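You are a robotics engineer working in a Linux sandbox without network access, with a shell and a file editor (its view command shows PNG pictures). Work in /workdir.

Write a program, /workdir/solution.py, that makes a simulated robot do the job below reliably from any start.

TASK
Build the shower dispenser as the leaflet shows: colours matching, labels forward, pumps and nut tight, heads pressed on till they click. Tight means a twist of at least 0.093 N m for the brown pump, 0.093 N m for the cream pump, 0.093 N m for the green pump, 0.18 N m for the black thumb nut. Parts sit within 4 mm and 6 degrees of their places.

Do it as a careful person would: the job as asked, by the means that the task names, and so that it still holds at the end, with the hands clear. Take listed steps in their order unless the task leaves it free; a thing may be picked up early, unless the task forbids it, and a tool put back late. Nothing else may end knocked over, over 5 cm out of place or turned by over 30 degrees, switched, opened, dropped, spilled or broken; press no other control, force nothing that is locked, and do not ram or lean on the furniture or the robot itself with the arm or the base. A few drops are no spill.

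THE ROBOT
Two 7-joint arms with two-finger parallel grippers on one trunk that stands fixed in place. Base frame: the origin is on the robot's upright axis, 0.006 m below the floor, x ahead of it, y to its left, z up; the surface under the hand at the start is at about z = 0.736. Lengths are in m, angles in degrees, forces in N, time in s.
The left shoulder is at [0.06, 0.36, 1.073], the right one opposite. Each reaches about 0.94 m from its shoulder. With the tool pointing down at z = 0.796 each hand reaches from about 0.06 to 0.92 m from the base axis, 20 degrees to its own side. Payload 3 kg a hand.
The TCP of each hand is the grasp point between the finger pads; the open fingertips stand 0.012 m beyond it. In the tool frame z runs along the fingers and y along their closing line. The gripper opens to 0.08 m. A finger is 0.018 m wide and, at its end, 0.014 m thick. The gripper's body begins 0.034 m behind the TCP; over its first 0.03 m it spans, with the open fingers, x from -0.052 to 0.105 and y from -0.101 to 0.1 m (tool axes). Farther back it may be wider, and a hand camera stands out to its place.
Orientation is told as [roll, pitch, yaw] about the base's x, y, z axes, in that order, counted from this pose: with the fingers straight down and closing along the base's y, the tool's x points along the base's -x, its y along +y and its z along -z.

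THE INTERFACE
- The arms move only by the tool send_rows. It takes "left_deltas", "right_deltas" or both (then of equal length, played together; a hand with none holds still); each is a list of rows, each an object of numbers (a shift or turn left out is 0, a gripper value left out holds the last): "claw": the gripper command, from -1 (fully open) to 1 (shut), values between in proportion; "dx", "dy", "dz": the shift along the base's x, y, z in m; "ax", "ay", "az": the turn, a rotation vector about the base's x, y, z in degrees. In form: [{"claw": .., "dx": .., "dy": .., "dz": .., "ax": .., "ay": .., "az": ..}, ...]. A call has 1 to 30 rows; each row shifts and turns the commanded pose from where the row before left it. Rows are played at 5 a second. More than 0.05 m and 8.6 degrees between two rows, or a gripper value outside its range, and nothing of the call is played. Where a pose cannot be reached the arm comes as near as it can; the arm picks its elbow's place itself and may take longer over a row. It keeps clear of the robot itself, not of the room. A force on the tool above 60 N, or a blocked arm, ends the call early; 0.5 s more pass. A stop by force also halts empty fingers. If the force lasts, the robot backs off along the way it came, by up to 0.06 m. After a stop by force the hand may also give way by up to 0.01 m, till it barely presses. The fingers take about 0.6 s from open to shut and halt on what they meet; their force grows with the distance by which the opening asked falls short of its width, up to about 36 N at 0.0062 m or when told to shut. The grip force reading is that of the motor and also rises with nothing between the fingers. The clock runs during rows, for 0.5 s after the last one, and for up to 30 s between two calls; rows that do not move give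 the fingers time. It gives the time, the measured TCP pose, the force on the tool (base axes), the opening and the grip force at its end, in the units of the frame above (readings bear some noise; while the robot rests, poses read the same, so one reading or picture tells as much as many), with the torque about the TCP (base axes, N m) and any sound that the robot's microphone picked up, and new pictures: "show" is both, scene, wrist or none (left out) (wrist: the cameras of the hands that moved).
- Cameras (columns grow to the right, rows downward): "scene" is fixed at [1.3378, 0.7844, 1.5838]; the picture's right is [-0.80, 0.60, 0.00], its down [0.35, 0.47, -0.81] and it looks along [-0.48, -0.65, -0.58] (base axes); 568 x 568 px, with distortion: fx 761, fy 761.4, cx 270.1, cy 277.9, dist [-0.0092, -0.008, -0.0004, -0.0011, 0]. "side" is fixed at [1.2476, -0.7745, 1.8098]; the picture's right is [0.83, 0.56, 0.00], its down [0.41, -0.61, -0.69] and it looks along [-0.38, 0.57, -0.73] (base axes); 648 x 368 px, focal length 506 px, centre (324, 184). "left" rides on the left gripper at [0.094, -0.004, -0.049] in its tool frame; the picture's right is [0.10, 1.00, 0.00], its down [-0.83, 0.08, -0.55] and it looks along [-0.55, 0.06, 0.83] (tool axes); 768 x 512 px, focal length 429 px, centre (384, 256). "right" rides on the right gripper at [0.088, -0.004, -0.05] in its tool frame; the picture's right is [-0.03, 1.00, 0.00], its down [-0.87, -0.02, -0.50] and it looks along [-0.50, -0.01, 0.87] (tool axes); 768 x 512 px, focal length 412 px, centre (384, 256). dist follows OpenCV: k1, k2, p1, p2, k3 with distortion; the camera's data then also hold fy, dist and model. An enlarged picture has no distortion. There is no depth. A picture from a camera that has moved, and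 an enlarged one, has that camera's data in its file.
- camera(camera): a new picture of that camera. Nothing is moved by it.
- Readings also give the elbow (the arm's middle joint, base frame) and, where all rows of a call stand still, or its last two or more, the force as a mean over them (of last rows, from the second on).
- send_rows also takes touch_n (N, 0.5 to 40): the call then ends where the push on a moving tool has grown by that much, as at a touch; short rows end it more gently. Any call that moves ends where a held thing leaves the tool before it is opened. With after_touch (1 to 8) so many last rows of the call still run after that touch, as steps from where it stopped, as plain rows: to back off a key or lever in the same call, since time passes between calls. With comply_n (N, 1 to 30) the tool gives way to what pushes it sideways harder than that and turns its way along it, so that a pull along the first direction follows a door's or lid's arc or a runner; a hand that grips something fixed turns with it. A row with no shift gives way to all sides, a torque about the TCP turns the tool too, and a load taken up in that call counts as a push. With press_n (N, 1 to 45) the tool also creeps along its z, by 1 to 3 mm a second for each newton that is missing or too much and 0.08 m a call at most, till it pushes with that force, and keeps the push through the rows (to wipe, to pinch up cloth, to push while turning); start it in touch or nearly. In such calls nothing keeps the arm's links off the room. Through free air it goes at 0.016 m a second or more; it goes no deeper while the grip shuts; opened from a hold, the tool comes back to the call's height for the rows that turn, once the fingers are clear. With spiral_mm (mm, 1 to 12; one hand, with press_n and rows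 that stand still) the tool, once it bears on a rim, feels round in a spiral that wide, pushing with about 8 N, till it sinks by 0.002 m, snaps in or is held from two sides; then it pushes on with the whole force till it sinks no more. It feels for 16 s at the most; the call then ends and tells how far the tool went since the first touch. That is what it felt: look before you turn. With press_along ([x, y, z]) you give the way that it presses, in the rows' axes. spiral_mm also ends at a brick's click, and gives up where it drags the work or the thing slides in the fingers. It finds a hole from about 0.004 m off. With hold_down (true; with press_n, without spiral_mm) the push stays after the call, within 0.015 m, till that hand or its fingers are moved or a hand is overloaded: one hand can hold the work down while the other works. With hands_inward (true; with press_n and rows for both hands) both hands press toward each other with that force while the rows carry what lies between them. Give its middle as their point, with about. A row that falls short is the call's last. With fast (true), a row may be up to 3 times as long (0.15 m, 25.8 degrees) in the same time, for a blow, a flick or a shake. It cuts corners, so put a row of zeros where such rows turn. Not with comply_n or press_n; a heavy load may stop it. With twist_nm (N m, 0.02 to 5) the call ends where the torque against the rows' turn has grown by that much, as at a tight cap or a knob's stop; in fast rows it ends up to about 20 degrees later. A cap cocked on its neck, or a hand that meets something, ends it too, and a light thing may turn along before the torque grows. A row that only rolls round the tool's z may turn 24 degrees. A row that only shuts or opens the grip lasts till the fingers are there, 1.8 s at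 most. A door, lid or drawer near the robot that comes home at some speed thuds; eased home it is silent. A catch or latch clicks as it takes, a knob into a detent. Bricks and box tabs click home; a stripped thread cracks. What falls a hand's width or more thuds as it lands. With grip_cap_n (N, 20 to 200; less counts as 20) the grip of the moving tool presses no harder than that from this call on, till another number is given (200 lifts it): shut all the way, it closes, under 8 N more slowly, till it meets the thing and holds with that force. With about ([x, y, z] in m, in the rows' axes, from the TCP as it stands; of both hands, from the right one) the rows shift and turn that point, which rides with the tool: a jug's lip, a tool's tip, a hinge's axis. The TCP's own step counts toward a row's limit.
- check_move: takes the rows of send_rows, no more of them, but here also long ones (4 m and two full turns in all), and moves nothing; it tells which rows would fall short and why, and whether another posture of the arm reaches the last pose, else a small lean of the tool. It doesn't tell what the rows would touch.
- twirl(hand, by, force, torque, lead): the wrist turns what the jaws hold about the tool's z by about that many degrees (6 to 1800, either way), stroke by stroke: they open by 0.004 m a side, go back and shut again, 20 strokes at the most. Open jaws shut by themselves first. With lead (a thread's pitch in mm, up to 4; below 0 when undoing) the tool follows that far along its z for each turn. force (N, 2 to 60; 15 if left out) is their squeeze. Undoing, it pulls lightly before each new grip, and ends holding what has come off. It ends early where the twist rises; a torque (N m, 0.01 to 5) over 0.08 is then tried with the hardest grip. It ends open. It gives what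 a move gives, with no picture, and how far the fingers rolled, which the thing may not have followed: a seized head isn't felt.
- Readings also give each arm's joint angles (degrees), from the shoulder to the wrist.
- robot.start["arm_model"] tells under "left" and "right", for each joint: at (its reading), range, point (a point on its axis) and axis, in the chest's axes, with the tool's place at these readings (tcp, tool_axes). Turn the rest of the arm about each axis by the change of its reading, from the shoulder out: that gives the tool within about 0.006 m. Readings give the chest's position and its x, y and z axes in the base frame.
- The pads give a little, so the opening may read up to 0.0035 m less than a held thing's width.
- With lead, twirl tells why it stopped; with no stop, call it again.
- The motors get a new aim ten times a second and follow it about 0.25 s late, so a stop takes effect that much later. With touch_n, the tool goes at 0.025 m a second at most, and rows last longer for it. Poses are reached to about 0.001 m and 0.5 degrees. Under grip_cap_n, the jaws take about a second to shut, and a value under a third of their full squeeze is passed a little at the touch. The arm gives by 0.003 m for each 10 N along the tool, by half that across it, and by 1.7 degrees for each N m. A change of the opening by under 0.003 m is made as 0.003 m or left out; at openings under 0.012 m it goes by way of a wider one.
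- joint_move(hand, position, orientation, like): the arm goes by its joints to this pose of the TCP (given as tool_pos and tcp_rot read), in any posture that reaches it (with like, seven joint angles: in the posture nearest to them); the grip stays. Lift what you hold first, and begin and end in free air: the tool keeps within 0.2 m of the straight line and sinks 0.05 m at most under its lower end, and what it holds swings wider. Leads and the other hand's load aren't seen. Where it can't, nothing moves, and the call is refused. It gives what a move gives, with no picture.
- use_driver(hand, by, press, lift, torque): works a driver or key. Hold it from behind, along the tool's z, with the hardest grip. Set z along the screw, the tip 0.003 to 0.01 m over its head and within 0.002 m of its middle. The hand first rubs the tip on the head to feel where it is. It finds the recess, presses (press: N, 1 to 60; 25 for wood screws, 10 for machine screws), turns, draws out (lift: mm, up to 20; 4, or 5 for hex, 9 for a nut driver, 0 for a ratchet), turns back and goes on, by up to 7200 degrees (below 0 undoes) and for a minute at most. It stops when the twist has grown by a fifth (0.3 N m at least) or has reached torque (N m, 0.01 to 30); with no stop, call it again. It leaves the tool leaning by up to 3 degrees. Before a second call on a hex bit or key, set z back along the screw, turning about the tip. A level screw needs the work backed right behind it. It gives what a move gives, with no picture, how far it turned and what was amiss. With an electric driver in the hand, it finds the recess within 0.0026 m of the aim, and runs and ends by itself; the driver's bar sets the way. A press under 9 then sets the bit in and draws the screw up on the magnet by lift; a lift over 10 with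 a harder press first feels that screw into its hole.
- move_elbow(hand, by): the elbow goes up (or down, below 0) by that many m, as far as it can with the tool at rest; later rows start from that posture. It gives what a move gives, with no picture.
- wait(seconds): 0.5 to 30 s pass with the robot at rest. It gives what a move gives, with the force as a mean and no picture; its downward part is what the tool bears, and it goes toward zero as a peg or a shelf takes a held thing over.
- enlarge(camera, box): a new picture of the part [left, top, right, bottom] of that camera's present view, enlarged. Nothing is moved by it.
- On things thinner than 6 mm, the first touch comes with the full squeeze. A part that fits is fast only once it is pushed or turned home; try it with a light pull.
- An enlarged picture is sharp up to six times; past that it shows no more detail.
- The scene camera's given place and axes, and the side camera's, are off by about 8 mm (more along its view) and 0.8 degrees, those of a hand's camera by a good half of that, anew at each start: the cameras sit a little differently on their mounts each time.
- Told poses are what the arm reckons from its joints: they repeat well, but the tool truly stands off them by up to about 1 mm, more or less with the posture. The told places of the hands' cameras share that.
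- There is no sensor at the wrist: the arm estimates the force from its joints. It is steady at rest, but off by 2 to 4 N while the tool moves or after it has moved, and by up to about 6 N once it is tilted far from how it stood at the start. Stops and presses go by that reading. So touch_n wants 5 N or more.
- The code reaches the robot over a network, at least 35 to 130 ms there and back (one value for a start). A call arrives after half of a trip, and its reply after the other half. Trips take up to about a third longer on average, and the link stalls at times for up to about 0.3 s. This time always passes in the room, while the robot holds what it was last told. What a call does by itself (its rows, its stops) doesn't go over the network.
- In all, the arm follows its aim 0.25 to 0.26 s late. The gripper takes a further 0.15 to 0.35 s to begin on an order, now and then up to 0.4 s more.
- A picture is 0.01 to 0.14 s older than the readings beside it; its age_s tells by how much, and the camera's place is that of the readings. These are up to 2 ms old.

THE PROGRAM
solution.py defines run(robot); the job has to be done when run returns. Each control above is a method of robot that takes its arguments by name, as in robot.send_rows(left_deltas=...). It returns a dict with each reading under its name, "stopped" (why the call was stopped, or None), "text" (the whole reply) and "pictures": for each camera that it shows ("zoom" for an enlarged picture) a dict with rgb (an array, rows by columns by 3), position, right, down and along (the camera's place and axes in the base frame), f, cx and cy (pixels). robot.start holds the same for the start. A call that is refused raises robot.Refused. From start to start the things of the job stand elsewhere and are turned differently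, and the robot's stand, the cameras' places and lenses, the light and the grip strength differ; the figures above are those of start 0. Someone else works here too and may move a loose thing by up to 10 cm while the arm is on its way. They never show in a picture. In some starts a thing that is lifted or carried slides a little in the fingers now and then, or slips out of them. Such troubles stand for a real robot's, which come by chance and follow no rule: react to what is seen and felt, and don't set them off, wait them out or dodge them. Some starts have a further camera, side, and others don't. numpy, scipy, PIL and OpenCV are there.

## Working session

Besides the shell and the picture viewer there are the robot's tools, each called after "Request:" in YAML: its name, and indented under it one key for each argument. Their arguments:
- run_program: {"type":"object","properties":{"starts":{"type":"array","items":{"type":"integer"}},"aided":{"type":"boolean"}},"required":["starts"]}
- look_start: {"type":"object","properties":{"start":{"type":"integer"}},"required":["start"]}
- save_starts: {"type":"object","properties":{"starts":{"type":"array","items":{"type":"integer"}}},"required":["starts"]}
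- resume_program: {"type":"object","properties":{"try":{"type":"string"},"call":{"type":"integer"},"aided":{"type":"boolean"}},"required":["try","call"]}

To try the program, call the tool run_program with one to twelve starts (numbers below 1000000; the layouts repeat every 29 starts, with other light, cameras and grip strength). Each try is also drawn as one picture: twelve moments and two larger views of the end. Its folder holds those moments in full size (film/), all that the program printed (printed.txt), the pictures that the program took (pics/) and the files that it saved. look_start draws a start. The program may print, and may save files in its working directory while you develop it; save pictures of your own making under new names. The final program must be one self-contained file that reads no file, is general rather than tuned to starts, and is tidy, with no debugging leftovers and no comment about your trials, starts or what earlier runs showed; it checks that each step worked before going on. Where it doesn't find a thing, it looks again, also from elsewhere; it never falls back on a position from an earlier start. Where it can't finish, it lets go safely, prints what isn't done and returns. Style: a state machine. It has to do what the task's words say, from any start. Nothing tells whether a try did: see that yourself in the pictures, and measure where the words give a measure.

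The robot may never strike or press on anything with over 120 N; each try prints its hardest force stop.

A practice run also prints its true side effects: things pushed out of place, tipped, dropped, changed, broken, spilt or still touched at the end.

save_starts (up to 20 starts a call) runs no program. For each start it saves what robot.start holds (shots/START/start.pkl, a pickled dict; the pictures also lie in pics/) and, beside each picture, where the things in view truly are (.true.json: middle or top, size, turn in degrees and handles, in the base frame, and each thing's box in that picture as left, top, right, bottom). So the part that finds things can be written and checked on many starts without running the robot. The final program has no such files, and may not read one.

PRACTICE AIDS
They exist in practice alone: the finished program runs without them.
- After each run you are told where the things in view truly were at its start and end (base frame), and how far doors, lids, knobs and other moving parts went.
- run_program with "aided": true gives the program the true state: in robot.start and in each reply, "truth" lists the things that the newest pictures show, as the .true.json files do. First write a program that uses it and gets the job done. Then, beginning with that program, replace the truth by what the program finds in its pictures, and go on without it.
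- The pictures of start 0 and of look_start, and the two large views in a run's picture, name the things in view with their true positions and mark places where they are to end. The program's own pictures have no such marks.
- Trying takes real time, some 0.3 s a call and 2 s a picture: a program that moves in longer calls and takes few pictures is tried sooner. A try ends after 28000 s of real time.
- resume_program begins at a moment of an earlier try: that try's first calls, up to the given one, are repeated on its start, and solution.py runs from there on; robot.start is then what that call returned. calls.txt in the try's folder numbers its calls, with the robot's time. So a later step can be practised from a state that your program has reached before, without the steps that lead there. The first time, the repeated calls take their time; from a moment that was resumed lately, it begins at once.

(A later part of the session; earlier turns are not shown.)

```bash
cd /workdir; sed -n 330,760p solution.py
```

```text
def fixture_shape(scale):
    return Shape(*(a + b for a, b in zip(bench_pieces(), holder_pieces())), scale, spacing=4)


def stud_shape(scale):
    return Shape(holder_pieces()[0][-1:], [(ring(1.8, STUD_TOP, *POST[:2], 12), Z)], scale, spacing=0.7)


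def bottle_shape(scale):
    profile = [(2.3, 0), (0.7, 0.7), (0, 2.3), (0, SHOULDER - 3.6), (1.05, SHOULDER - 1.05), (3.6, SHOULDER)]
    body = np.vstack([oblong(BOTTLE_HALF - inset, BOTTLE_HALF - inset, z, 6.8 - inset) for inset, z in profile])
    return Shape([body, lathe([(10.8, SHOULDER), (10.8, MOUTH)])], [(ring(8.27, MOUTH), Z)], scale, grain=3)


def pump_shape(scale):
    return Shape([lathe([(COLLAR_RADIUS, 0), (COLLAR_RADIUS, COLLAR - 1.2), (COLLAR_RADIUS - 1.2, COLLAR)]),
                  lathe([(6.55, COLLAR), (6.55, BOSS_TOP - 0.6), (5.95, BOSS_TOP)], sides=20),
                  lathe([(3.15, BOSS_TOP), (3.15, STEM_TOP - 0.5), (2.65, STEM_TOP)], sides=12),
                  lathe([(5.65, 0), (5.65, -14.7), (2.2, -24.2)], sides=20),
                  lathe([(1.9, -24.2), (1.9, TUBE_END)], sides=12)], [(ring(11.6, 0), -Z)], scale)


def head_shape(scale):
    cap = lathe([(HEAD_RADIUS - inset, HEAD - drop) for inset, drop in
                 [(0, HEAD), (0, 2.65), (0.35, 1.3), (1.3, 0.35), (2.65, 0)]])
    nozzle = [rod((0, -11, 14), (0, -33.1, 13.85), 3.15), rod((0, -32.3, 14.15), (0, -36.6, 10.2), 3.15)]
    return Shape([cap] + nozzle, [(ring(3.3, 0, sides=12), -Z)], scale)


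def nut_shape(scale):
    bore = [(ring(2.8, NUT, sides=12), Z), (ring(2.8, 0, sides=12), -Z)]
    return Shape([lathe([(NUT_RADIUS, 4.3), (NUT_RADIUS, NUT)]), lathe([(7.5, 0), (7.5, 4.3)])], bore, scale)


def plate_shape(scale):
    length = (-PLATE_HALF, PLATE_HALF)
    marks = []
    for z, normal in ((PLATE, Z), (0, -Z)):
        marks += [(ring(8.55, z, x, sides=20), normal) for x in POCKETS[:, 0]]
        marks.append((ring(3.63, z, 0, POST[1] - POCKETS[1, 1], 12), normal))
    return Shape([box(length, (LIP_Y + 1, PLATE_BACK), (0, PLATE)), box(length, (LIP_Y - 1, LIP_Y + 1), (0, LIP))],
                 marks, scale, spacing=3, grain=3)


def leaflet_shape(scale):
    corners = [(side * LEAFLET_HALF, y, z) for side in (-1, 1) for y, z in LEAFLET_SIDE]
    return Shape([corners], scale=scale, spacing=8, grain=5)


def basket_shape(half_x, half_y, height):
    return Shape([np.vstack([oblong(half_x, half_y, z, 15) for z in (0, height)])], spacing=8, grain=5)


PART_SHAPES = {"plate": plate_shape, "bottle": bottle_shape, "pump": pump_shape, "nut": nut_shape,
               "head": head_shape}


def gripper_shape(width):
    """The fingers, for what they hide in their own camera's pictures."""
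    solids = []
    for side in (-1, 1):
        pad = box((-9, 9), (0, 14.5), (-6, 12))
        link = np.vstack([box((-9, 9), (7, 14.5), [-6]), box((-10.5, 10.5), (10, 24.5), (-23, -34))])
        solids += [(corners + [0, width / MM / 2, 0]) * [1, side, 1] for corners in (pad, link)]
    return Shape(solids)


def fingertip_shape(width):
    """The lines on the fingertips by which a hand's camera is calibrated."""
    lines = [((9.65, -4), (9.65, 7)), ((14.6, -4), (14.6, 7)), ((3, 9.9), (13, 9.9))]
    return Shape([], [([(8.75, side * (width / MM / 2 + y), z) for y, z in ends], X)
                      for ends in lines for side in (-1, 1)], spacing=1)


# ---------------------------------------------------------------- pictures

class Mount:
    """What is known of one camera: the correction of its told place, and how it shows the board and the table."""

    def __init__(self):
        self.pose, self.board, self.wood = np.eye(4), np.log([110, 125, 110]), np.array([0.4, 0.24, -0.2])


class View:
    """A picture with its camera."""

    def __init__(self, picture, mount=None, tool=None, width=None):
        self.rgb, self.f = np.ascontiguousarray(picture["rgb"]), picture["f"]
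        self.centre = np.array([picture["cx"], picture["cy"]]) - 0.5
        self.size = np.array(self.rgb.shape[1::-1])
        axes = np.array([picture["right"], picture["down"], picture["along"]]).T
        self.told = pose(Rotation.from_matrix(axes).as_matrix(), picture["position"])
        self.mount, self.slack, self.tool, self.width = mount or Mount(), np.zeros(6), tool, width
        self.blinds = [] if tool is None else [Body(gripper_shape(width), tool)]

    @cached_property
    def smooth(self):
        return cv2.GaussianBlur(self.rgb.astype(np.float32), (0, 0), 0.8)

    @property
    def pose(self):
        return nudged(self.told @ self.mount.pose, self.slack)

    @property
    def eye(self):
        return self.pose[:3, 3]

    def project(self, points):
        """Pixels and depths of points."""
        place = self.pose
        local = (points - place[:3, 3]) @ place[:3, :3]
        return self.centre + self.f * local[..., :2] / np.maximum(local[..., 2:], 1e-3), local[..., 2]

    def within(self, pixels, border=4):
        return ((pixels > border) & (pixels < self.size - 1 - border)).all(-1)

    def sees(self, points, bodies=(), swell=1 * MM):
        seen, eye = self.within(self.project(points)[0]), self.eye
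        for body, margin in [(b, 3 * MM) for b in self.blinds] + [(b, swell) for b in bodies]:
            seen[seen] = ~body.hides(points[seen], eye, margin)
        return seen

    def colours(self, points):
        return sample(self.smooth, self.project(points)[0])

    def balance(self, board, wood):
        """Takes the colours at these points of the board and of the table as the measure of all others."""
        if len(board) > 20:
            self.mount.board = np.median(np.log(self.colours(board) + 8), axis=0)
        self.board = self.mount.board
        if len(board) > 20 and len(wood) > 20:
            self.mount.wood = np.median(self.hues(wood), axis=1)
        self.wood = self.mount.wood

    def hues(self, points):
        """Light, redness and blueness at these points, as logarithms against the board's."""
        red, green, blue = np.moveaxis(np.log(self.colours(points) + 8) - self.board, -1, 0)
        return (red + green + blue) / 3, red - green, blue - green

    def shows(self, colour, points):
        """How likely it is that this colour is what shows at each point."""
        (light, red, blue), (wood_light, wood_red, wood_blue) = self.hues(points), self.wood
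        margins = {"green": (-0.08 - red - blue, 0.05 - red, 0.02 - blue),
                   "brown": (red - max(0.2, wood_red - 0.03), (wood_light - 0.15 - light) / 3),
                   "cream": ((light - 0.1) / 3, 0.55 * (wood_red - wood_blue) + 0.04 - red + blue, red + blue - 0.03),
                   "black": ((-0.12 - light) / 3, red + blue - 0.08, blue + 0.05),
                   "steel": (red + blue - 0.07, blue + 0.04, red - 0.02),
                   "blue": (blue - 0.08, 0.04 - red)}[colour]
        return special.expit(np.array(margins) / 0.02).prod(0)

    def fingertips(self):
        """The trace of the camera's own fingertips, which does not depend on where the arm stands."""
        rigid = copy.copy(self)
        rigid.slack, rigid.blinds = np.zeros(6), []
        return traces(Body(fingertip_shape(self.width), self.tool), [rigid])

    @cached_property
    def edge_distances(self):
        """For eight directions, the distance from each pixel to an edge that runs that way, in quarter pixels."""
        roots = 2 * np.sqrt(cv2.GaussianBlur(self.smooth, (0, 0), 0.7) + 15)
        grey = unit(roots)
        slopes = [cv2.Sobel(roots, -1, *order, scale=0.25) for order in ((1, 0), (0, 1))]
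        gx, gy = (2.4 * g - 1.4 * grey * (g * grey).sum(-1, keepdims=True) for g in slopes)
        double = ((gx + 1j * gy) ** 2).mean(-1)
        slope = 100 * np.sqrt(double)
        edges = cv2.Canny(slope.real.astype(np.int16), slope.imag.astype(np.int16), 35, 75, L2gradient=True) > 0
        way = np.angle(-double, deg=True) / 2
        maps = [cv2.distanceTransform(np.uint8(~edges | (np.abs(wrap(way - 22.5 * k, 180)) > 24)), cv2.DIST_L2, 3)
                for k in range(8)]
        return np.uint8(np.minimum(maps, 63) * 4)

    def edges(self, pixels, normals, reach):
        """Offsets along the normals to the likeliest edge within reach pixels, and how clear each is (0 to 1)."""
        steps = np.arange(-np.ceil(reach) - 2, np.ceil(reach) + 2.5)
        aside = np.array([-1.5, 0, 1.5])[:, None, None, None] * (normals[:, ::-1] * [1, -1])[:, None]
        strips = sample(self.smooth, pixels[:, None] + steps[:, None] * normals[:, None] + aside)
        middle = strips.mean(0)
        across = contrast(middle[:, 2:], middle[:, :-2])
        sideways = contrast(strips[0], strips[2])[:, 2:-2] / 1.5
        before, here, after = across[:, :-2], across[:, 1:-1], across[:, 2:]
        strength = here / np.sqrt(middle[:, 2:-2].mean(-1) + 15)
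        clear = ((here >= before) & (here > after) & (here > 1.7 * sideways)) * strength ** 2 / (strength ** 2 + 0.4)
        best = (clear * (1 + 0.1 * np.log1p(strength)) * np.exp(-(steps[2:-2] / reach) ** 2)).argmax(1)
        a, b, c, clear = (values[np.arange(len(best)), best] for values in (before, here, after, clear))
        return steps[best + 2] + np.clip(0.5 * (a - c) / np.minimum(a - 2 * b + c, -1e-6), -0.5, 0.5), clear


def sample(image, pixels):
    flat = np.clip(pixels, -9999, 9999).reshape(-1, 2).astype(np.float32)
    padded = np.vstack([flat, np.zeros((256 - len(flat) % 256, 2), np.float32)]).reshape(-1, 256, 2)
    values = cv2.remap(image, padded, None, cv2.INTER_LINEAR, borderMode=cv2.BORDER_REPLICATE)
    return values.reshape((-1,) + image.shape[2:])[:len(flat)].reshape(pixels.shape[:-1] + image.shape[2:])


def contrast(a, b):
    """How much two colours differ; a change of hue counts for more than a change of light."""
    change, grey = a - b, a + b + 1
    light = np.einsum("...k,...k", change, grey) ** 2 / np.einsum("...k,...k", grey, grey)
    return np.sqrt(np.maximum(light + 6 * (np.einsum("...k,...k", change, change) - light), 0) / 3)


class Trace:
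    """The edges of a body that a view should show."""

    def __init__(self, body, view, others=(), most=400):
        self.body, self.view = body, view
        shape, eye = body.shape, apply(inverse(body.pose), view.eye)
        index = np.flatnonzero(shape.outline(eye))
        index = index[view.within(view.project(apply(body.pose, shape.points[index]))[0])]
        stride = len(index) // most + 1
        index = index[::stride]
        index = index[~shape.hides(shape.points[index], eye)]
        self.index = index[view.sees(apply(body.pose, shape.points[index]), [b for b in others if b is not body])]
        sight = unit(eye - shape.points[self.index])
        self.lengths = shape.lengths[self.index] * norm(np.cross(shape.tangents[self.index], sight))

    def match(self, reach, growth=1.0):
        """Seeks each edge within reach metres of where it should be."""
        body, view = self.body, self.view
        self.points = apply(body.pose, body.shape.points[self.index] * growth)
        self.pixels, depths = view.project(self.points)
        ahead = view.project(self.points + 1e-4 * body.shape.tangents[self.index] @ body.pose[:3, :3].T)[0]
        self.normals = unit(ahead - self.pixels)[:, ::-1] * [1, -1]
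        self.reach = float(np.clip(reach * view.f / np.median(depths), 1.5, 40))
        self.offsets, self.clear = view.edges(self.pixels, self.normals, self.reach)
        spread = 0.35 * self.reach
        self.weights = self.lengths * self.clear / (1 + (self.offsets / spread) ** 2) / (spread + 0.5) ** 2
        slant = ((self.pixels - view.centre) * self.normals).sum(1) / view.f
        self.slopes = np.c_[self.normals, -slant] * (view.f / depths[:, None]) @ view.pose[:3, :3].T
        return self

    def rates(self, origin):
        """Pixels of offset for each unit of a shift, and of a turn about origin."""
        return np.c_[self.slopes, np.cross(self.points - origin, self.slopes)]

    @property
    def hits(self):
        return self.clear * np.exp(-(self.offsets / (0.75 * self.reach)) ** 2)


def traces(body, views, others=(), most=400):
    return [trace for trace in (Trace(body, view, others, most) for view in views) if len(trace.index) > 5]


def agreement(body, views, others=(), reach=1.5 * MM):
    """The share of the body's edges that the views confirm."""
    matched = [trace.match(reach) for trace in traces(body, views, others)]
    return sum(t.hits @ t.lengths for t in matched) / (sum(t.lengths.sum() for t in matched) + 5)


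def likeness(shape, poses, moves, views, others=(), blur=3 * MM):
    """A quick guess of agreement() for each of many poses near one place, after each of these moves."""
    centre = apply(poses, shape.middle).mean(0)
    falloff = np.arange(256, dtype=np.float32) / 4
    hits, total = np.zeros((len(poses), len(moves))), np.full(len(poses), 1e-6)
    for view in views:
        middle, depth = view.project(centre)
        if depth < 0.03 or not view.within(middle, -shape.radius * view.f / depth):
            continue
        eyes = apply(inverse(poses), view.eye)
        weights = shape.outline(eyes) * shape.lengths * np.sqrt(1.001 - (unit(eyes) @ shape.tangents.T) ** 2)
        sums, count = weights.sum(1), 64
        marks = (np.cumsum(sums) - sums)[:, None] + sums[:, None] * (np.arange(count) + 0.5) / count
        index = np.searchsorted(np.cumsum(weights), marks) % weights.shape[1]
        points = apply(poses, shape.points[index])
        pixels = view.project(points)[0]
        ahead = view.project(apply(poses, (shape.points + 1e-4 * shape.tangents)[index]))[0]
        way = np.round(heading(ahead - pixels) / 22.5).astype(np.int32) % 8
        seen = view.sees(points.reshape(-1, 3), others).reshape(index.shape).astype(np.float32)
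        spots = pixels.round().astype(np.int32) @ np.int32([1, view.size[0]]) + way * np.int32(view.size.prod())
        steps = (view.project(centre + moves)[0] - middle).round().astype(np.int32) @ np.int32([1, view.size[0]])
        near = np.exp(-(falloff * np.float32(depth / (blur * view.f))) ** 2)
        for some in np.array_split(range(len(poses)), hits.size // 5000 + 1):
            found = near[view.edge_distances.take(spots[some, :, None] + steps, mode="clip")]
            hits[some] += (seen[some, None] @ found)[:, 0]
        total += seen.sum(1)
    return hits / (0.7 * total + 0.3 * total.max() + 5)[:, None]


def likeliest(shape, poses, moves, *sight):
    scores = likeness(shape, poses, moves, *sight) - norm(moves)
    which, move = np.unravel_index(scores.argmax(), scores.shape)
    return shift(moves[move]) @ poses[which]


# How far a body may be off its supposed pose, along and about three axes.
FREE = (0.01, 0.01, 0.01, 0.3, 0.3, 0.3)
LEVEL = (0.01, 0.01, 1e-6, 1e-6, 1e-6, 0.3)
NUDGED = (0.003, 0.003, 1e-6, 1e-6, 1e-6, 0.05)
SHIFTED = (0.003, 0.003, 0.0003, 1e-6, 1e-6, 1e-6)
PINCHED = np.array([0.002, 0.001, 0.002, 0.02, 0.005, 0.05])


def fit(body, views, reaches, others=(), freedom=FREE, axes=np.eye(3), stretch=False, riders=()):
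    """Moves a body, with the riders on it, till its edges lie on those of the views.

    reaches: how far edges are sought (mm), round by round. With stretch the body may also seem larger or
    smaller than its shape; gives that factor.
    """
    first, growth = body.pose, 1.0
    both = np.kron(np.eye(2), axes)
    prior = np.eye(7) * (400 if stretch else 1e14)
    prior[:6, :6] = both @ np.diag(np.array(freedom) ** -2.0) @ both.T
    for reach in reaches:
        shown = [trace for member in (body, *riders) for trace in traces(member, views, others)]
        for _ in range(2):
            normal, pull, origin = prior.copy(), prior[:, :6] @ difference(body.pose, first), body.pose[:3, 3]
            for trace in shown:
                trace.match(reach * MM, growth)
                rates = np.c_[trace.rates(origin), (trace.slopes * (trace.points - origin)).sum(1)]
                normal += rates.T @ (rates * trace.weights[:, None])
                pull += rates.T @ (trace.weights * trace.offsets)
            step = np.linalg.solve(normal, pull)
            growth += step[6]
            body.move(step, riders)
    return growth


# ---------------------------------------------------------------- the fixture

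TABLE_HEIGHT = 0.736
SLACK = np.array([0.5 * MM] * 3 + [0.001] * 3)


def find_board(views):
    """A rough pose of the work board: the large oblong that is greener and darker than the wood round it."""
    cell = 0.008
    xs, ys = np.arange(0.1, 1.3, cell), np.arange(-1.0, 1.0, cell)
    floor = np.stack(np.meshgrid(xs, ys, [TABLE_HEIGHT], indexing="ij"), -1)[:, :, 0]
    votes, counts = np.zeros((2,) + floor.shape[:2], np.float32)
    for view in views:
        pixels = view.project(floor)[0]
        seen = view.within(pixels)
        colour = np.log(sample(cv2.blur(view.smooth, (5, 5)), pixels) + 4)
        green, light = colour[..., 1] - colour[..., 0], colour[..., 0]
        if seen.sum() > 500:
            wood = seen & (light >= np.percentile(light[seen], 60))
            green, light = green - np.median(green[wood]), light - np.median(light[wood])
            votes += seen * np.where((green > 0.07) & (light < -0.25) & (light > -1.4), 1, -1)
            counts += seen
    votes /= np.maximum(counts, 1)
    patch = np.stack(np.meshgrid(*[np.arange(-55, 56) * cell] * 2, [0], indexing="ij"), -1)[:, :, 0]
    half = np.array([np.ptp(BOARD_X), np.ptp(BOARD_Y)]) * MM / 2
    best = (-np.inf, None)
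    for yaw in range(0, 180, 2):
        outside = (np.abs(patch @ turn(Z, yaw)[:3, :2]) - half).max(-1)
        mask = (outside < 0) * 1.0 - ((outside > 0.01) & (outside < 0.06))
        score = cv2.filter2D(votes, -1, (mask / np.abs(mask).sum()).astype(np.float32), borderType=cv2.BORDER_CONSTANT)
        if score.max() > best[0]:
            best = (score.max(), shift(floor.reshape(-1, 3)[score.argmax()]) @ turn(Z, yaw))
    return best[1] if best[0] > 0.25 else None


def calibrate(fixture, views, tips, reaches, others=()):
    """Fits the places of the cameras and, given fingertips to go by, the fixture's pose and size. Gives its growth."""
    mounts = list({id(view.mount): view.mount for view in views}.values())
    growth = 1.0
    for reach in reaches:
        shown = traces(fixture, views, others, 900)
        slack = SLACK if reach < 4 else SLACK / 100
        spreads = np.concatenate([[0.02, 0.02, 0.02, 1e-7, 1e-7, 0.1, 0.05] if tips else [1e-7] * 7]
                                 + [[0.004] * 3 + [0.01] * 3] * len(mounts) + [slack] * len(shown))
        for _ in range(2):
            normal = np.diag(spreads ** -2.0)
            pull = -normal @ np.concatenate([np.zeros(7)] + [difference(np.eye(4), m.pose) for m in mounts]
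                                            + [trace.view.slack for trace in shown])
            for k, trace in enumerate(shown):
                trace.match(reach * MM, growth)
                camera, origin = trace.view.pose, fixture.pose[:3, 3]
                own = -trace.rates(camera[:3, 3])
                rates = np.c_[trace.rates(origin), (trace.slopes * (trace.points - origin)).sum(1),
                              own @ np.kron(np.eye(2), camera[:3, :3]), own]
                at = np.r_[0:7, 7 + 6 * mounts.index(trace.view.mount) + np.arange(6),
                           7 + 6 * (len(mounts) + k) + np.arange(6)]
                normal[np.ix_(at, at)] += rates.T @ (rates * trace.weights[:, None])
                pull[at] += rates.T @ (trace.weights * trace.offsets)
            for trace in tips:
                camera = trace.match(MM).view.pose
                rates = -trace.rates(camera[:3, 3]) @ np.kron(np.eye(2), camera[:3, :3])
                at = 7 + 6 * mounts.index(trace.view.mount) + np.arange(6)
                normal[np.ix_(at, at)] += rates.T @ (rates * trace.weights[:, None])
                pull[at] += rates.T @ (trace.weights * trace.offsets)
            step = np.linalg.solve(normal, pull)
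            fixture.pose, growth = nudged(fixture.pose, step), growth * (1 + step[6])
            steps = step[7:].reshape(-1, 6)
            for mount, move in zip(mounts, steps):
                mount.pose = mount.pose @ nudged(np.eye(4), move)
            for trace, move in zip(shown, steps[len(mounts):]):
                trace.view.slack = trace.view.slack + move
    return growth


def seat_camera(tips):
    """Shifts a hand's camera till it sees its own fingertips where they are."""
    body, mount = tips[0].body, tips[0].view.mount
    mount.pose = np.eye(4)
    depths, moves = box([0], [0], np.arange(-18, 19) * MM), box(*[np.arange(-14, 14, 0.5) * MM] * 2, [0])
    score = -(norm(depths[:, None] + moves) / 0.04) ** 2 * len(tips)
    for trace in tips:
        axes = trace.view.pose[:3, :3].T
        score += likeness(body.shape, shift(depths @ axes) @ trace.body.pose, moves @ axes, [trace.view], blur=0.6 * MM)
    depth, move = np.unravel_index(score.argmax(), score.shape)
    mount.pose = shift(-depths[depth] - moves[move])


def find_fixture(rough, views):
    """The fixture and the kit's scale, or None. This calibrates the cameras of the views."""
    tips = [trace for view in views for trace in view.fingertips()]
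    for least, scale in itertools.product((0.68, 0.55), (1.0, 1.06, 0.95)):
        for view in views:
            view.slack = np.zeros(6)
        for mount in {trace.view.mount for trace in tips}:
            seat_camera([trace for trace in tips if trace.view.mount is mount])
        board = Body(board_shape(scale), rough @ shift([0, -np.mean(BOARD_Y) * MM, 0]))
        for reaches in ((35, 25, 18), (15, 12, 8, 5)):
            scale *= calibrate(board, views, tips, reaches)
            board.shape = board_shape(scale)
        shape = fixture_shape(scale)
        ways = [Body(shape, about(board.middle, turn(Z, yaw)) @ board.pose) for yaw in (0, 180)]
        fixture = max(ways, key=lambda body: agreement(body, views, reach=5 * MM))
        for reaches in ((8, 6, 4), (3, 2, 1.2)):
            scale *= calibrate(fixture, views, tips, reaches)
            fixture.shape = fixture_shape(scale)
        if agreement(fixture, views) > least:
            return fixture, scale
    return None


# ---------------------------------------------------------------- the things round the board
```

Request:
run_program:
  starts: [1031,1032,1033,1034,1035,1036,1037]

```text
start 1031: the program ran to its end; ended at 2093 s after 1298 calls; force stops 0; side effects: none; picture: runs/046_start1031/film.png
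truly, at the start (base frame, m): brown dispenser bottle middle [0.537, -0.483, 0.786], turned -93.0 degrees; cream dispenser bottle middle [0.398, -0.45, 0.777], turned 59.0 degrees; green dispenser bottle middle [0.505, -0.417, 0.786], turned -91.0 degrees; lock plate middle [0.678, -0.446, 0.748], turned 77.0 degrees; brown pump middle [0.82, -0.166, 0.747], turned 25.0 degrees; cream pump middle [0.556, -0.127, 0.754], turned 18.0 degrees; green pump middle [0.543, 0.131, 0.746], turned -46.0 degrees; black thumb nut middle [0.874, -0.078, 0.74], turned 139.0 degrees; brown pump head middle [0.553, 0.014, 0.743], turned -23.0 degrees; cream pump head middle [0.661, -0.081, 0.75], turned 120.0 degrees; green pump head middle [0.679, 0.02, 0.75], turned 147.0 degrees; dispenser holder middle [0.63, -0.231, 0.8], turned 79.0 degrees; shower dispenser leaflet middle [0.371, -0.173, 0.861], turned 80.0 degrees; dispenser work board middle [0.659, -0.237, 0.771], turned 79.0 degrees
truly, at the end (base frame, m): brown dispenser bottle middle [0.63, -0.293, 0.793], turned 78.0 degrees; cream dispenser bottle middle [0.641, -0.233, 0.793], turned 76.0 degrees; green dispenser bottle middle [0.525, -0.537, 0.763], turned 53.0 degrees; lock plate middle [0.678, -0.446, 0.748], turned 77.0 degrees; brown pump middle [0.63, -0.293, 0.816], turned -108.0 degrees; cream pump middle [0.641, -0.233, 0.816], turned -5.0 degrees; green pump middle [0.508, -0.552, 0.763], turned 132.0 degrees; black thumb nut middle [0.771, -0.277, 0.748], turned 22.0 degrees; brown pump head middle [0.549, 0.015, 0.741], turned -20.0 degrees; cream pump head middle [0.73, -0.075, 0.75], turned 92.0 degrees; green pump head middle [0.679, 0.02, 0.75], turned 147.0 degrees
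Trouble: the green bottle slipped out of the fingers
Trouble: the green pump does not go into its place
Trouble: the green pump does not go into its place
Trouble: the green pump does not go into its place
Trouble: the green pump does not go into its place
Trouble: the green pump does not go into its place
Trouble: the green pump met something on its way down
Trouble: there is no clear way to set the green pump down
Trouble: the green pump does not go into its place
Trouble: the green pump does not go into its place
Trouble: the green pump does not go into its place
Trouble: the green pump does not go into its place
Trouble: the green pump met something on its way down
Trouble: the green pump was not found
Trouble: the green pump was not found
Trouble: the green pump was not found
Trouble: the cream pump met something on its way down
Trouble: the cream pump met something on its way down
Not done: steel plate, green pump, black nut, brown head, cream head, green head

start 1032: the program ran to its end; ended at 1673 s after 710 calls; force stops 0; side effects: none; picture: runs/046_start1032/film.png
truly, at the start (base frame, m): brown dispenser bottle middle [0.554, -0.373, 0.789], turned 127.0 degrees; cream dispenser bottle middle [0.392, -0.439, 0.78], turned 22.0 degrees; green dispenser bottle middle [0.798, -0.174, 0.789], turned 109.0 degrees; lock plate middle [0.794, -0.364, 0.75], turned 58.0 degrees; brown pump middle [0.763, 0.104, 0.757], turned 19.0 degrees; cream pump middle [0.634, -0.012, 0.802], turned 34.0 degrees; green pump middle [0.572, 0.041, 0.757], turned 135.0 degrees; black thumb nut middle [0.852, 0.093, 0.75], turned 148.0 degrees; brown pump head middle [0.578, -0.032, 0.752], turned -119.0 degrees; cream pump head middle [0.771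, -0.095, 0.752], turned -98.0 degrees; green pump head middle [0.731, 0.024, 0.752], turned -109.0 degrees; shower dispenser leaflet middle [0.405, -0.151, 0.87], turned 85.0 degrees; dispenser holder middle [0.673, -0.198, 0.804], turned 86.0 degrees; dispenser work board middle [0.704, -0.2, 0.773], turned 86.0 degrees
truly, at the end (base frame, m): brown dispenser bottle middle [0.68, -0.263, 0.797], turned 85.0 degrees; cream dispenser bottle middle [0.683, -0.2, 0.797], turned 85.0 degrees; green dispenser bottle middle [0.687, -0.135, 0.797], turned 86.0 degrees; lock plate middle [0.666, -0.198, 0.858], turned 86.0 degrees; brown pump middle [0.68, -0.263, 0.82], turned 160.0 degrees; cream pump middle [0.683, -0.2, 0.821], turned -77.0 degrees; green pump middle [0.687, -0.135, 0.82], turned 33.0 degrees; black thumb nut middle [0.636, -0.196, 0.86], turned 83.0 degrees; brown pump head middle [0.694, -0.264, 0.876], turned 86.0 degrees; cream pump head middle [0.697, -0.201, 0.876], turned 87.0 degrees; green pump head middle [0.701, -0.136, 0.876], turned 86.0 degrees
Trouble: the fingers did not get the green pump
The dispenser is built.

start 1033: the program ran to its end; ended at 1868 s after 801 calls; force stops 0; side effects: none; picture: runs/046_start1033/film.png
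truly, at the start (base frame, m): brown dispenser bottle middle [0.601, -0.202, 0.779], turned 17.0 degrees; cream dispenser bottle middle [0.62, -0.328, 0.779], turned 54.0 degrees; green dispenser bottle middle [0.583, -0.092, 0.779], turned 32.0 degrees; lock plate middle [0.807, -0.244, 0.738], turned -15.0 degrees; brown pump middle [0.872, 0.119, 0.735], turned -40.0 degrees; cream pump middle [0.585, 0.006, 0.746], turned 154.0 degrees; green pump middle [0.644, 0.268, 0.746], turned 177.0 degrees; black thumb nut middle [0.789, 0.328, 0.738], turned -46.0 degrees; brown pump head middle [0.721, 0.325, 0.74], turned 25.0 degrees; cream pump head middle [0.71, 0.218, 0.74], turned 113.0 degrees; green pump head middle [0.791, 0.049, 0.74], turned 26.0 degrees; shower dispenser leaflet middle [0.418, -0.033, 0.85], turned 97.0 degrees; dispenser holder middle [0.68, 0.024, 0.794], turned 94.0 degrees; dispenser work board middle [0.712, 0.027, 0.762], turned 94.0 degrees
truly, at the end (base frame, m): brown dispenser bottle middle [0.697, -0.04, 0.787], turned 94.0 degrees; cream dispenser bottle middle [0.693, 0.024, 0.787], turned 94.0 degrees; green dispenser bottle middle [0.688, 0.091, 0.787], turned 94.0 degrees; lock plate middle [0.673, 0.024, 0.85], turned 94.0 degrees; brown pump middle [0.697, -0.04, 0.811], turned -35.0 degrees; cream pump middle [0.693, 0.024, 0.811], turned 131.0 degrees; green pump middle [0.688, 0.091, 0.811], turned 136.0 degrees; black thumb nut middle [0.642, 0.022, 0.852], turned 115.0 degrees; brown pump head middle [0.711, -0.039, 0.869], turned 94.0 degrees; cream pump head middle [0.707, 0.025, 0.869], turned 93.0 degrees; green pump head middle [0.702, 0.092, 0.869], turned 94.0 degrees
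The dispenser is built.

start 1034: the program ran to its end; ended at 1736 s after 821 calls; force stops 0; side effects: none; picture: runs/046_start1034/film.png
truly, at the start (base frame, m): brown dispenser bottle middle [0.714, 0.296, 0.781], turned -12.0 degrees; cream dispenser bottle middle [0.909, 0.336, 0.749], turned -123.0 degrees; green dispenser bottle middle [0.796, 0.199, 0.781], turned 0.0 degrees; lock plate middle [0.554, 0.316, 0.742], turned 153.0 degrees; brown pump middle [0.776, -0.218, 0.741], turned -126.0 degrees; cream pump middle [0.668, -0.143, 0.75], turned -120.0 degrees; green pump middle [0.668, -0.216, 0.75], turned 2.0 degrees; black thumb nut middle [0.494, -0.196, 0.742], turned -79.0 degrees; brown pump head middle [0.6, -0.237, 0.744], turned 80.0 degrees; cream pump head middle [0.557, -0.088, 0.744], turned 140.0 degrees; green pump head middle [0.775, -0.139, 0.744], turned 37.0 degrees; dispenser holder middle [0.677, 0.042, 0.795], turned -95.0 degrees; dispenser work board middle [0.647, 0.045, 0.765], turned -95.0 degrees; shower dispenser leaflet middle [0.937, 0.02, 0.867], turned -95.0 degrees
truly, at the end (base frame, m): brown dispenser bottle middle [0.673, 0.099, 0.789], turned -96.0 degrees; cream dispenser bottle middle [0.667, 0.037, 0.789], turned -96.0 degrees; green dispenser bottle middle [0.661, -0.026, 0.789], turned -97.0 degrees; lock plate middle [0.685, 0.035, 0.849], turned -96.0 degrees; brown pump middle [0.673, 0.099, 0.812], turned 0.0 degrees; cream pump middle [0.667, 0.037, 0.812], turned 5.0 degrees; green pump middle [0.661, -0.026, 0.812], turned -80.0 degrees; black thumb nut middle [0.714, 0.032, 0.852], turned -86.0 degrees; brown pump head middle [0.66, 0.1, 0.867], turned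 -93.0 degrees; cream pump head middle [0.654, 0.038, 0.867], turned -96.0 degrees; green pump head middle [0.648, -0.025, 0.867], turned -95.0 degrees
Trouble: the cream bottle is not where it was
Trouble: the green pump does not go into its place
Trouble: the fingers did not get the brown pump
Trouble: the fingers did not get the brown pump
The dispenser is built.

start 1035: the program ran to its end; ended at 1955 s after 875 calls; force stops 0; side effects: none; picture: runs/046_start1035/film.png
truly, at the start (base frame, m): brown dispenser bottle middle [0.52, -0.371, 0.748], turned 21.0 degrees; cream dispenser bottle middle [0.671, -0.523, 0.748], turned -44.0 degrees; green dispenser bottle middle [0.58, -0.207, 0.78], turned -147.0 degrees; lock plate middle [0.796, -0.402, 0.742], turned -65.0 degrees; brown pump middle [0.769, 0.16, 0.748], turned -53.0 degrees; cream pump middle [0.561, 0.081, 0.739], turned -81.0 degrees; green pump middle [0.552, 0.114, 0.741], turned -133.0 degrees; black thumb nut middle [0.835, 0.154, 0.742], turned 56.0 degrees; brown pump head middle [0.772, -0.006, 0.744], turned -160.0 degrees; cream pump head middle [0.844, -0.002, 0.744], turned -29.0 degrees; green pump head middle [0.69, 0.045, 0.744], turned 70.0 degrees; shower dispenser leaflet middle [0.431, -0.127, 0.851], turned 89.0 degrees; dispenser holder middle [0.689, -0.129, 0.794], turned 89.0 degrees; dispenser work board middle [0.719, -0.129, 0.765], turned 89.0 degrees
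truly, at the end (base frame, m): brown dispenser bottle middle [0.699, -0.19, 0.788], turned 89.0 degrees; cream dispenser bottle middle [0.7, -0.129, 0.788], turned 88.0 degrees; green dispenser bottle middle [0.7, -0.067, 0.788], turned 89.0 degrees; lock plate middle [0.682, -0.129, 0.847], turned 89.0 degrees; brown pump middle [0.699, -0.19, 0.811], turned -56.0 degrees; cream pump middle [0.7, -0.129, 0.811], turned -81.0 degrees; green pump middle [0.7, -0.067, 0.811], turned 43.0 degrees; black thumb nut middle [0.653, -0.129, 0.849], turned -159.0 degrees; brown pump head middle [0.712, -0.191, 0.865], turned 89.0 degrees; cream pump head middle [0.713, -0.129, 0.865], turned 90.0 degrees; green pump head middle [0.713, -0.067, 0.865], turned 90.0 degrees
The dispenser is built.

start 1036: the program ran to its end; ended at 1860 s after 810 calls; force stops 0; side effects: none; picture: runs/046_start1036/film.png
truly, at the start (base frame, m): brown dispenser bottle middle [0.572, -0.379, 0.781], turned 133.0 degrees; cream dispenser bottle middle [0.63, -0.571, 0.77], turned 77.0 degrees; green dispenser bottle middle [0.598, -0.308, 0.781], turned -144.0 degrees; lock plate middle [0.793, -0.417, 0.741], turned 97.0 degrees; brown pump middle [0.753, 0.056, 0.747], turned -38.0 degrees; cream pump middle [0.6, 0.028, 0.747], turned 41.0 degrees; green pump middle [0.587, 0.104, 0.738], turned 180.0 degrees; black thumb nut middle [0.855, -0.027, 0.74], turned -38.0 degrees; brown pump head middle [0.798, 0.142, 0.742], turned 21.0 degrees; cream pump head middle [0.568, -0.214, 0.742], turned -62.0 degrees; green pump head middle [0.84, -0.108, 0.742], turned 51.0 degrees; shower dispenser leaflet middle [0.421, -0.129, 0.863], turned 77.0 degrees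; dispenser holder middle [0.678, -0.173, 0.796], turned 77.0 degrees; dispenser work board middle [0.709, -0.18, 0.765], turned 77.0 degrees
truly, at the end (base frame, m): brown dispenser bottle middle [0.676, -0.24, 0.789], turned 77.0 degrees; cream dispenser bottle middle [0.691, -0.175, 0.789], turned 75.0 degrees; green dispenser bottle middle [0.706, -0.112, 0.789], turned 76.0 degrees; lock plate middle [0.672, -0.172, 0.852], turned 77.0 degrees; brown pump middle [0.676, -0.24, 0.813], turned 27.0 degrees; cream pump middle [0.691, -0.175, 0.813], turned -46.0 degrees; green pump middle [0.706, -0.112, 0.813], turned -146.0 degrees; black thumb nut middle [0.642, -0.164, 0.854], turned -131.0 degrees; brown pump head middle [0.689, -0.243, 0.871], turned 77.0 degrees; cream pump head middle [0.704, -0.179, 0.871], turned 77.0 degrees; green pump head middle [0.72, -0.116, 0.871], turned 77.0 degrees
Trouble: the fingers did not get the brown pump
Trouble: the fingers did not get the cream pump
The dispenser is built.

start 1037: the program ran to its end; ended at 1822 s after 834 calls; force stops 0; side effects: none; picture: runs/046_start1037/film.png
truly, at the start (base frame, m): brown dispenser bottle middle [0.479, -0.301, 0.746], turned 156.0 degrees; cream dispenser bottle middle [0.596, -0.395, 0.778], turned -149.0 degrees; green dispenser bottle middle [0.646, -0.248, 0.778], turned 111.0 degrees; lock plate middle [0.722, -0.385, 0.74], turned 149.0 degrees; brown pump middle [0.774, 0.114, 0.747], turned -64.0 degrees; cream pump middle [0.565, -0.11, 0.747], turned -124.0 degrees; green pump middle [0.652, 0.246, 0.747], turned -160.0 degrees; black thumb nut middle [0.912, 0.16, 0.731], turned 23.0 degrees; brown pump head middle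 [0.586, -0.051, 0.741], turned -127.0 degrees; cream pump head middle [0.719, 0.202, 0.741], turned 150.0 degrees; green pump head middle [0.786, 0.205, 0.741], turned 51.0 degrees; shower dispenser leaflet middle [0.423, -0.007, 0.865], turned 81.0 degrees; dispenser holder middle [0.686, -0.06, 0.792], turned 81.0 degrees; blue pyjama top middle [0.557, -0.604, 0.759], its own corners (two of the hem, then the upper outer ends) [[0.565, -0.525, 0.729], [0.562, -0.598, 0.729], [0.452, -0.637, 0.728], [0.642, -0.562, 0.728]], the middle of its top edge [0.521, -0.684, 0.732], 21% lying open; pyjama basket middle [0.549, -0.6, 0.764], turned 171.0 degrees; dispenser work board middle [0.716, -0.065, 0.762], turned 81.0 degrees
truly, at the end (base frame, m): brown dispenser bottle middle [0.688, -0.123, 0.785], turned 80.0 degrees; cream dispenser bottle middle [0.698, -0.061, 0.785], turned 80.0 degrees; green dispenser bottle middle [0.708, 0.0, 0.785], turned 80.0 degrees; lock plate middle [0.68, -0.06, 0.845], turned 80.0 degrees; brown pump middle [0.688, -0.123, 0.808], turned -5.0 degrees; cream pump middle [0.698, -0.061, 0.808], turned -17.0 degrees; green pump middle [0.708, 0.0, 0.808], turned 53.0 degrees; black thumb nut middle [0.651, -0.054, 0.847], turned 23.0 degrees; brown pump head middle [0.701, -0.125, 0.862], turned 80.0 degrees; cream pump head middle [0.711, -0.064, 0.862], turned 80.0 degrees; green pump head middle [0.721, -0.002, 0.862], turned 81.0 degrees
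Trouble: the cream head slipped out of the fingers
The dispenser is built.
```

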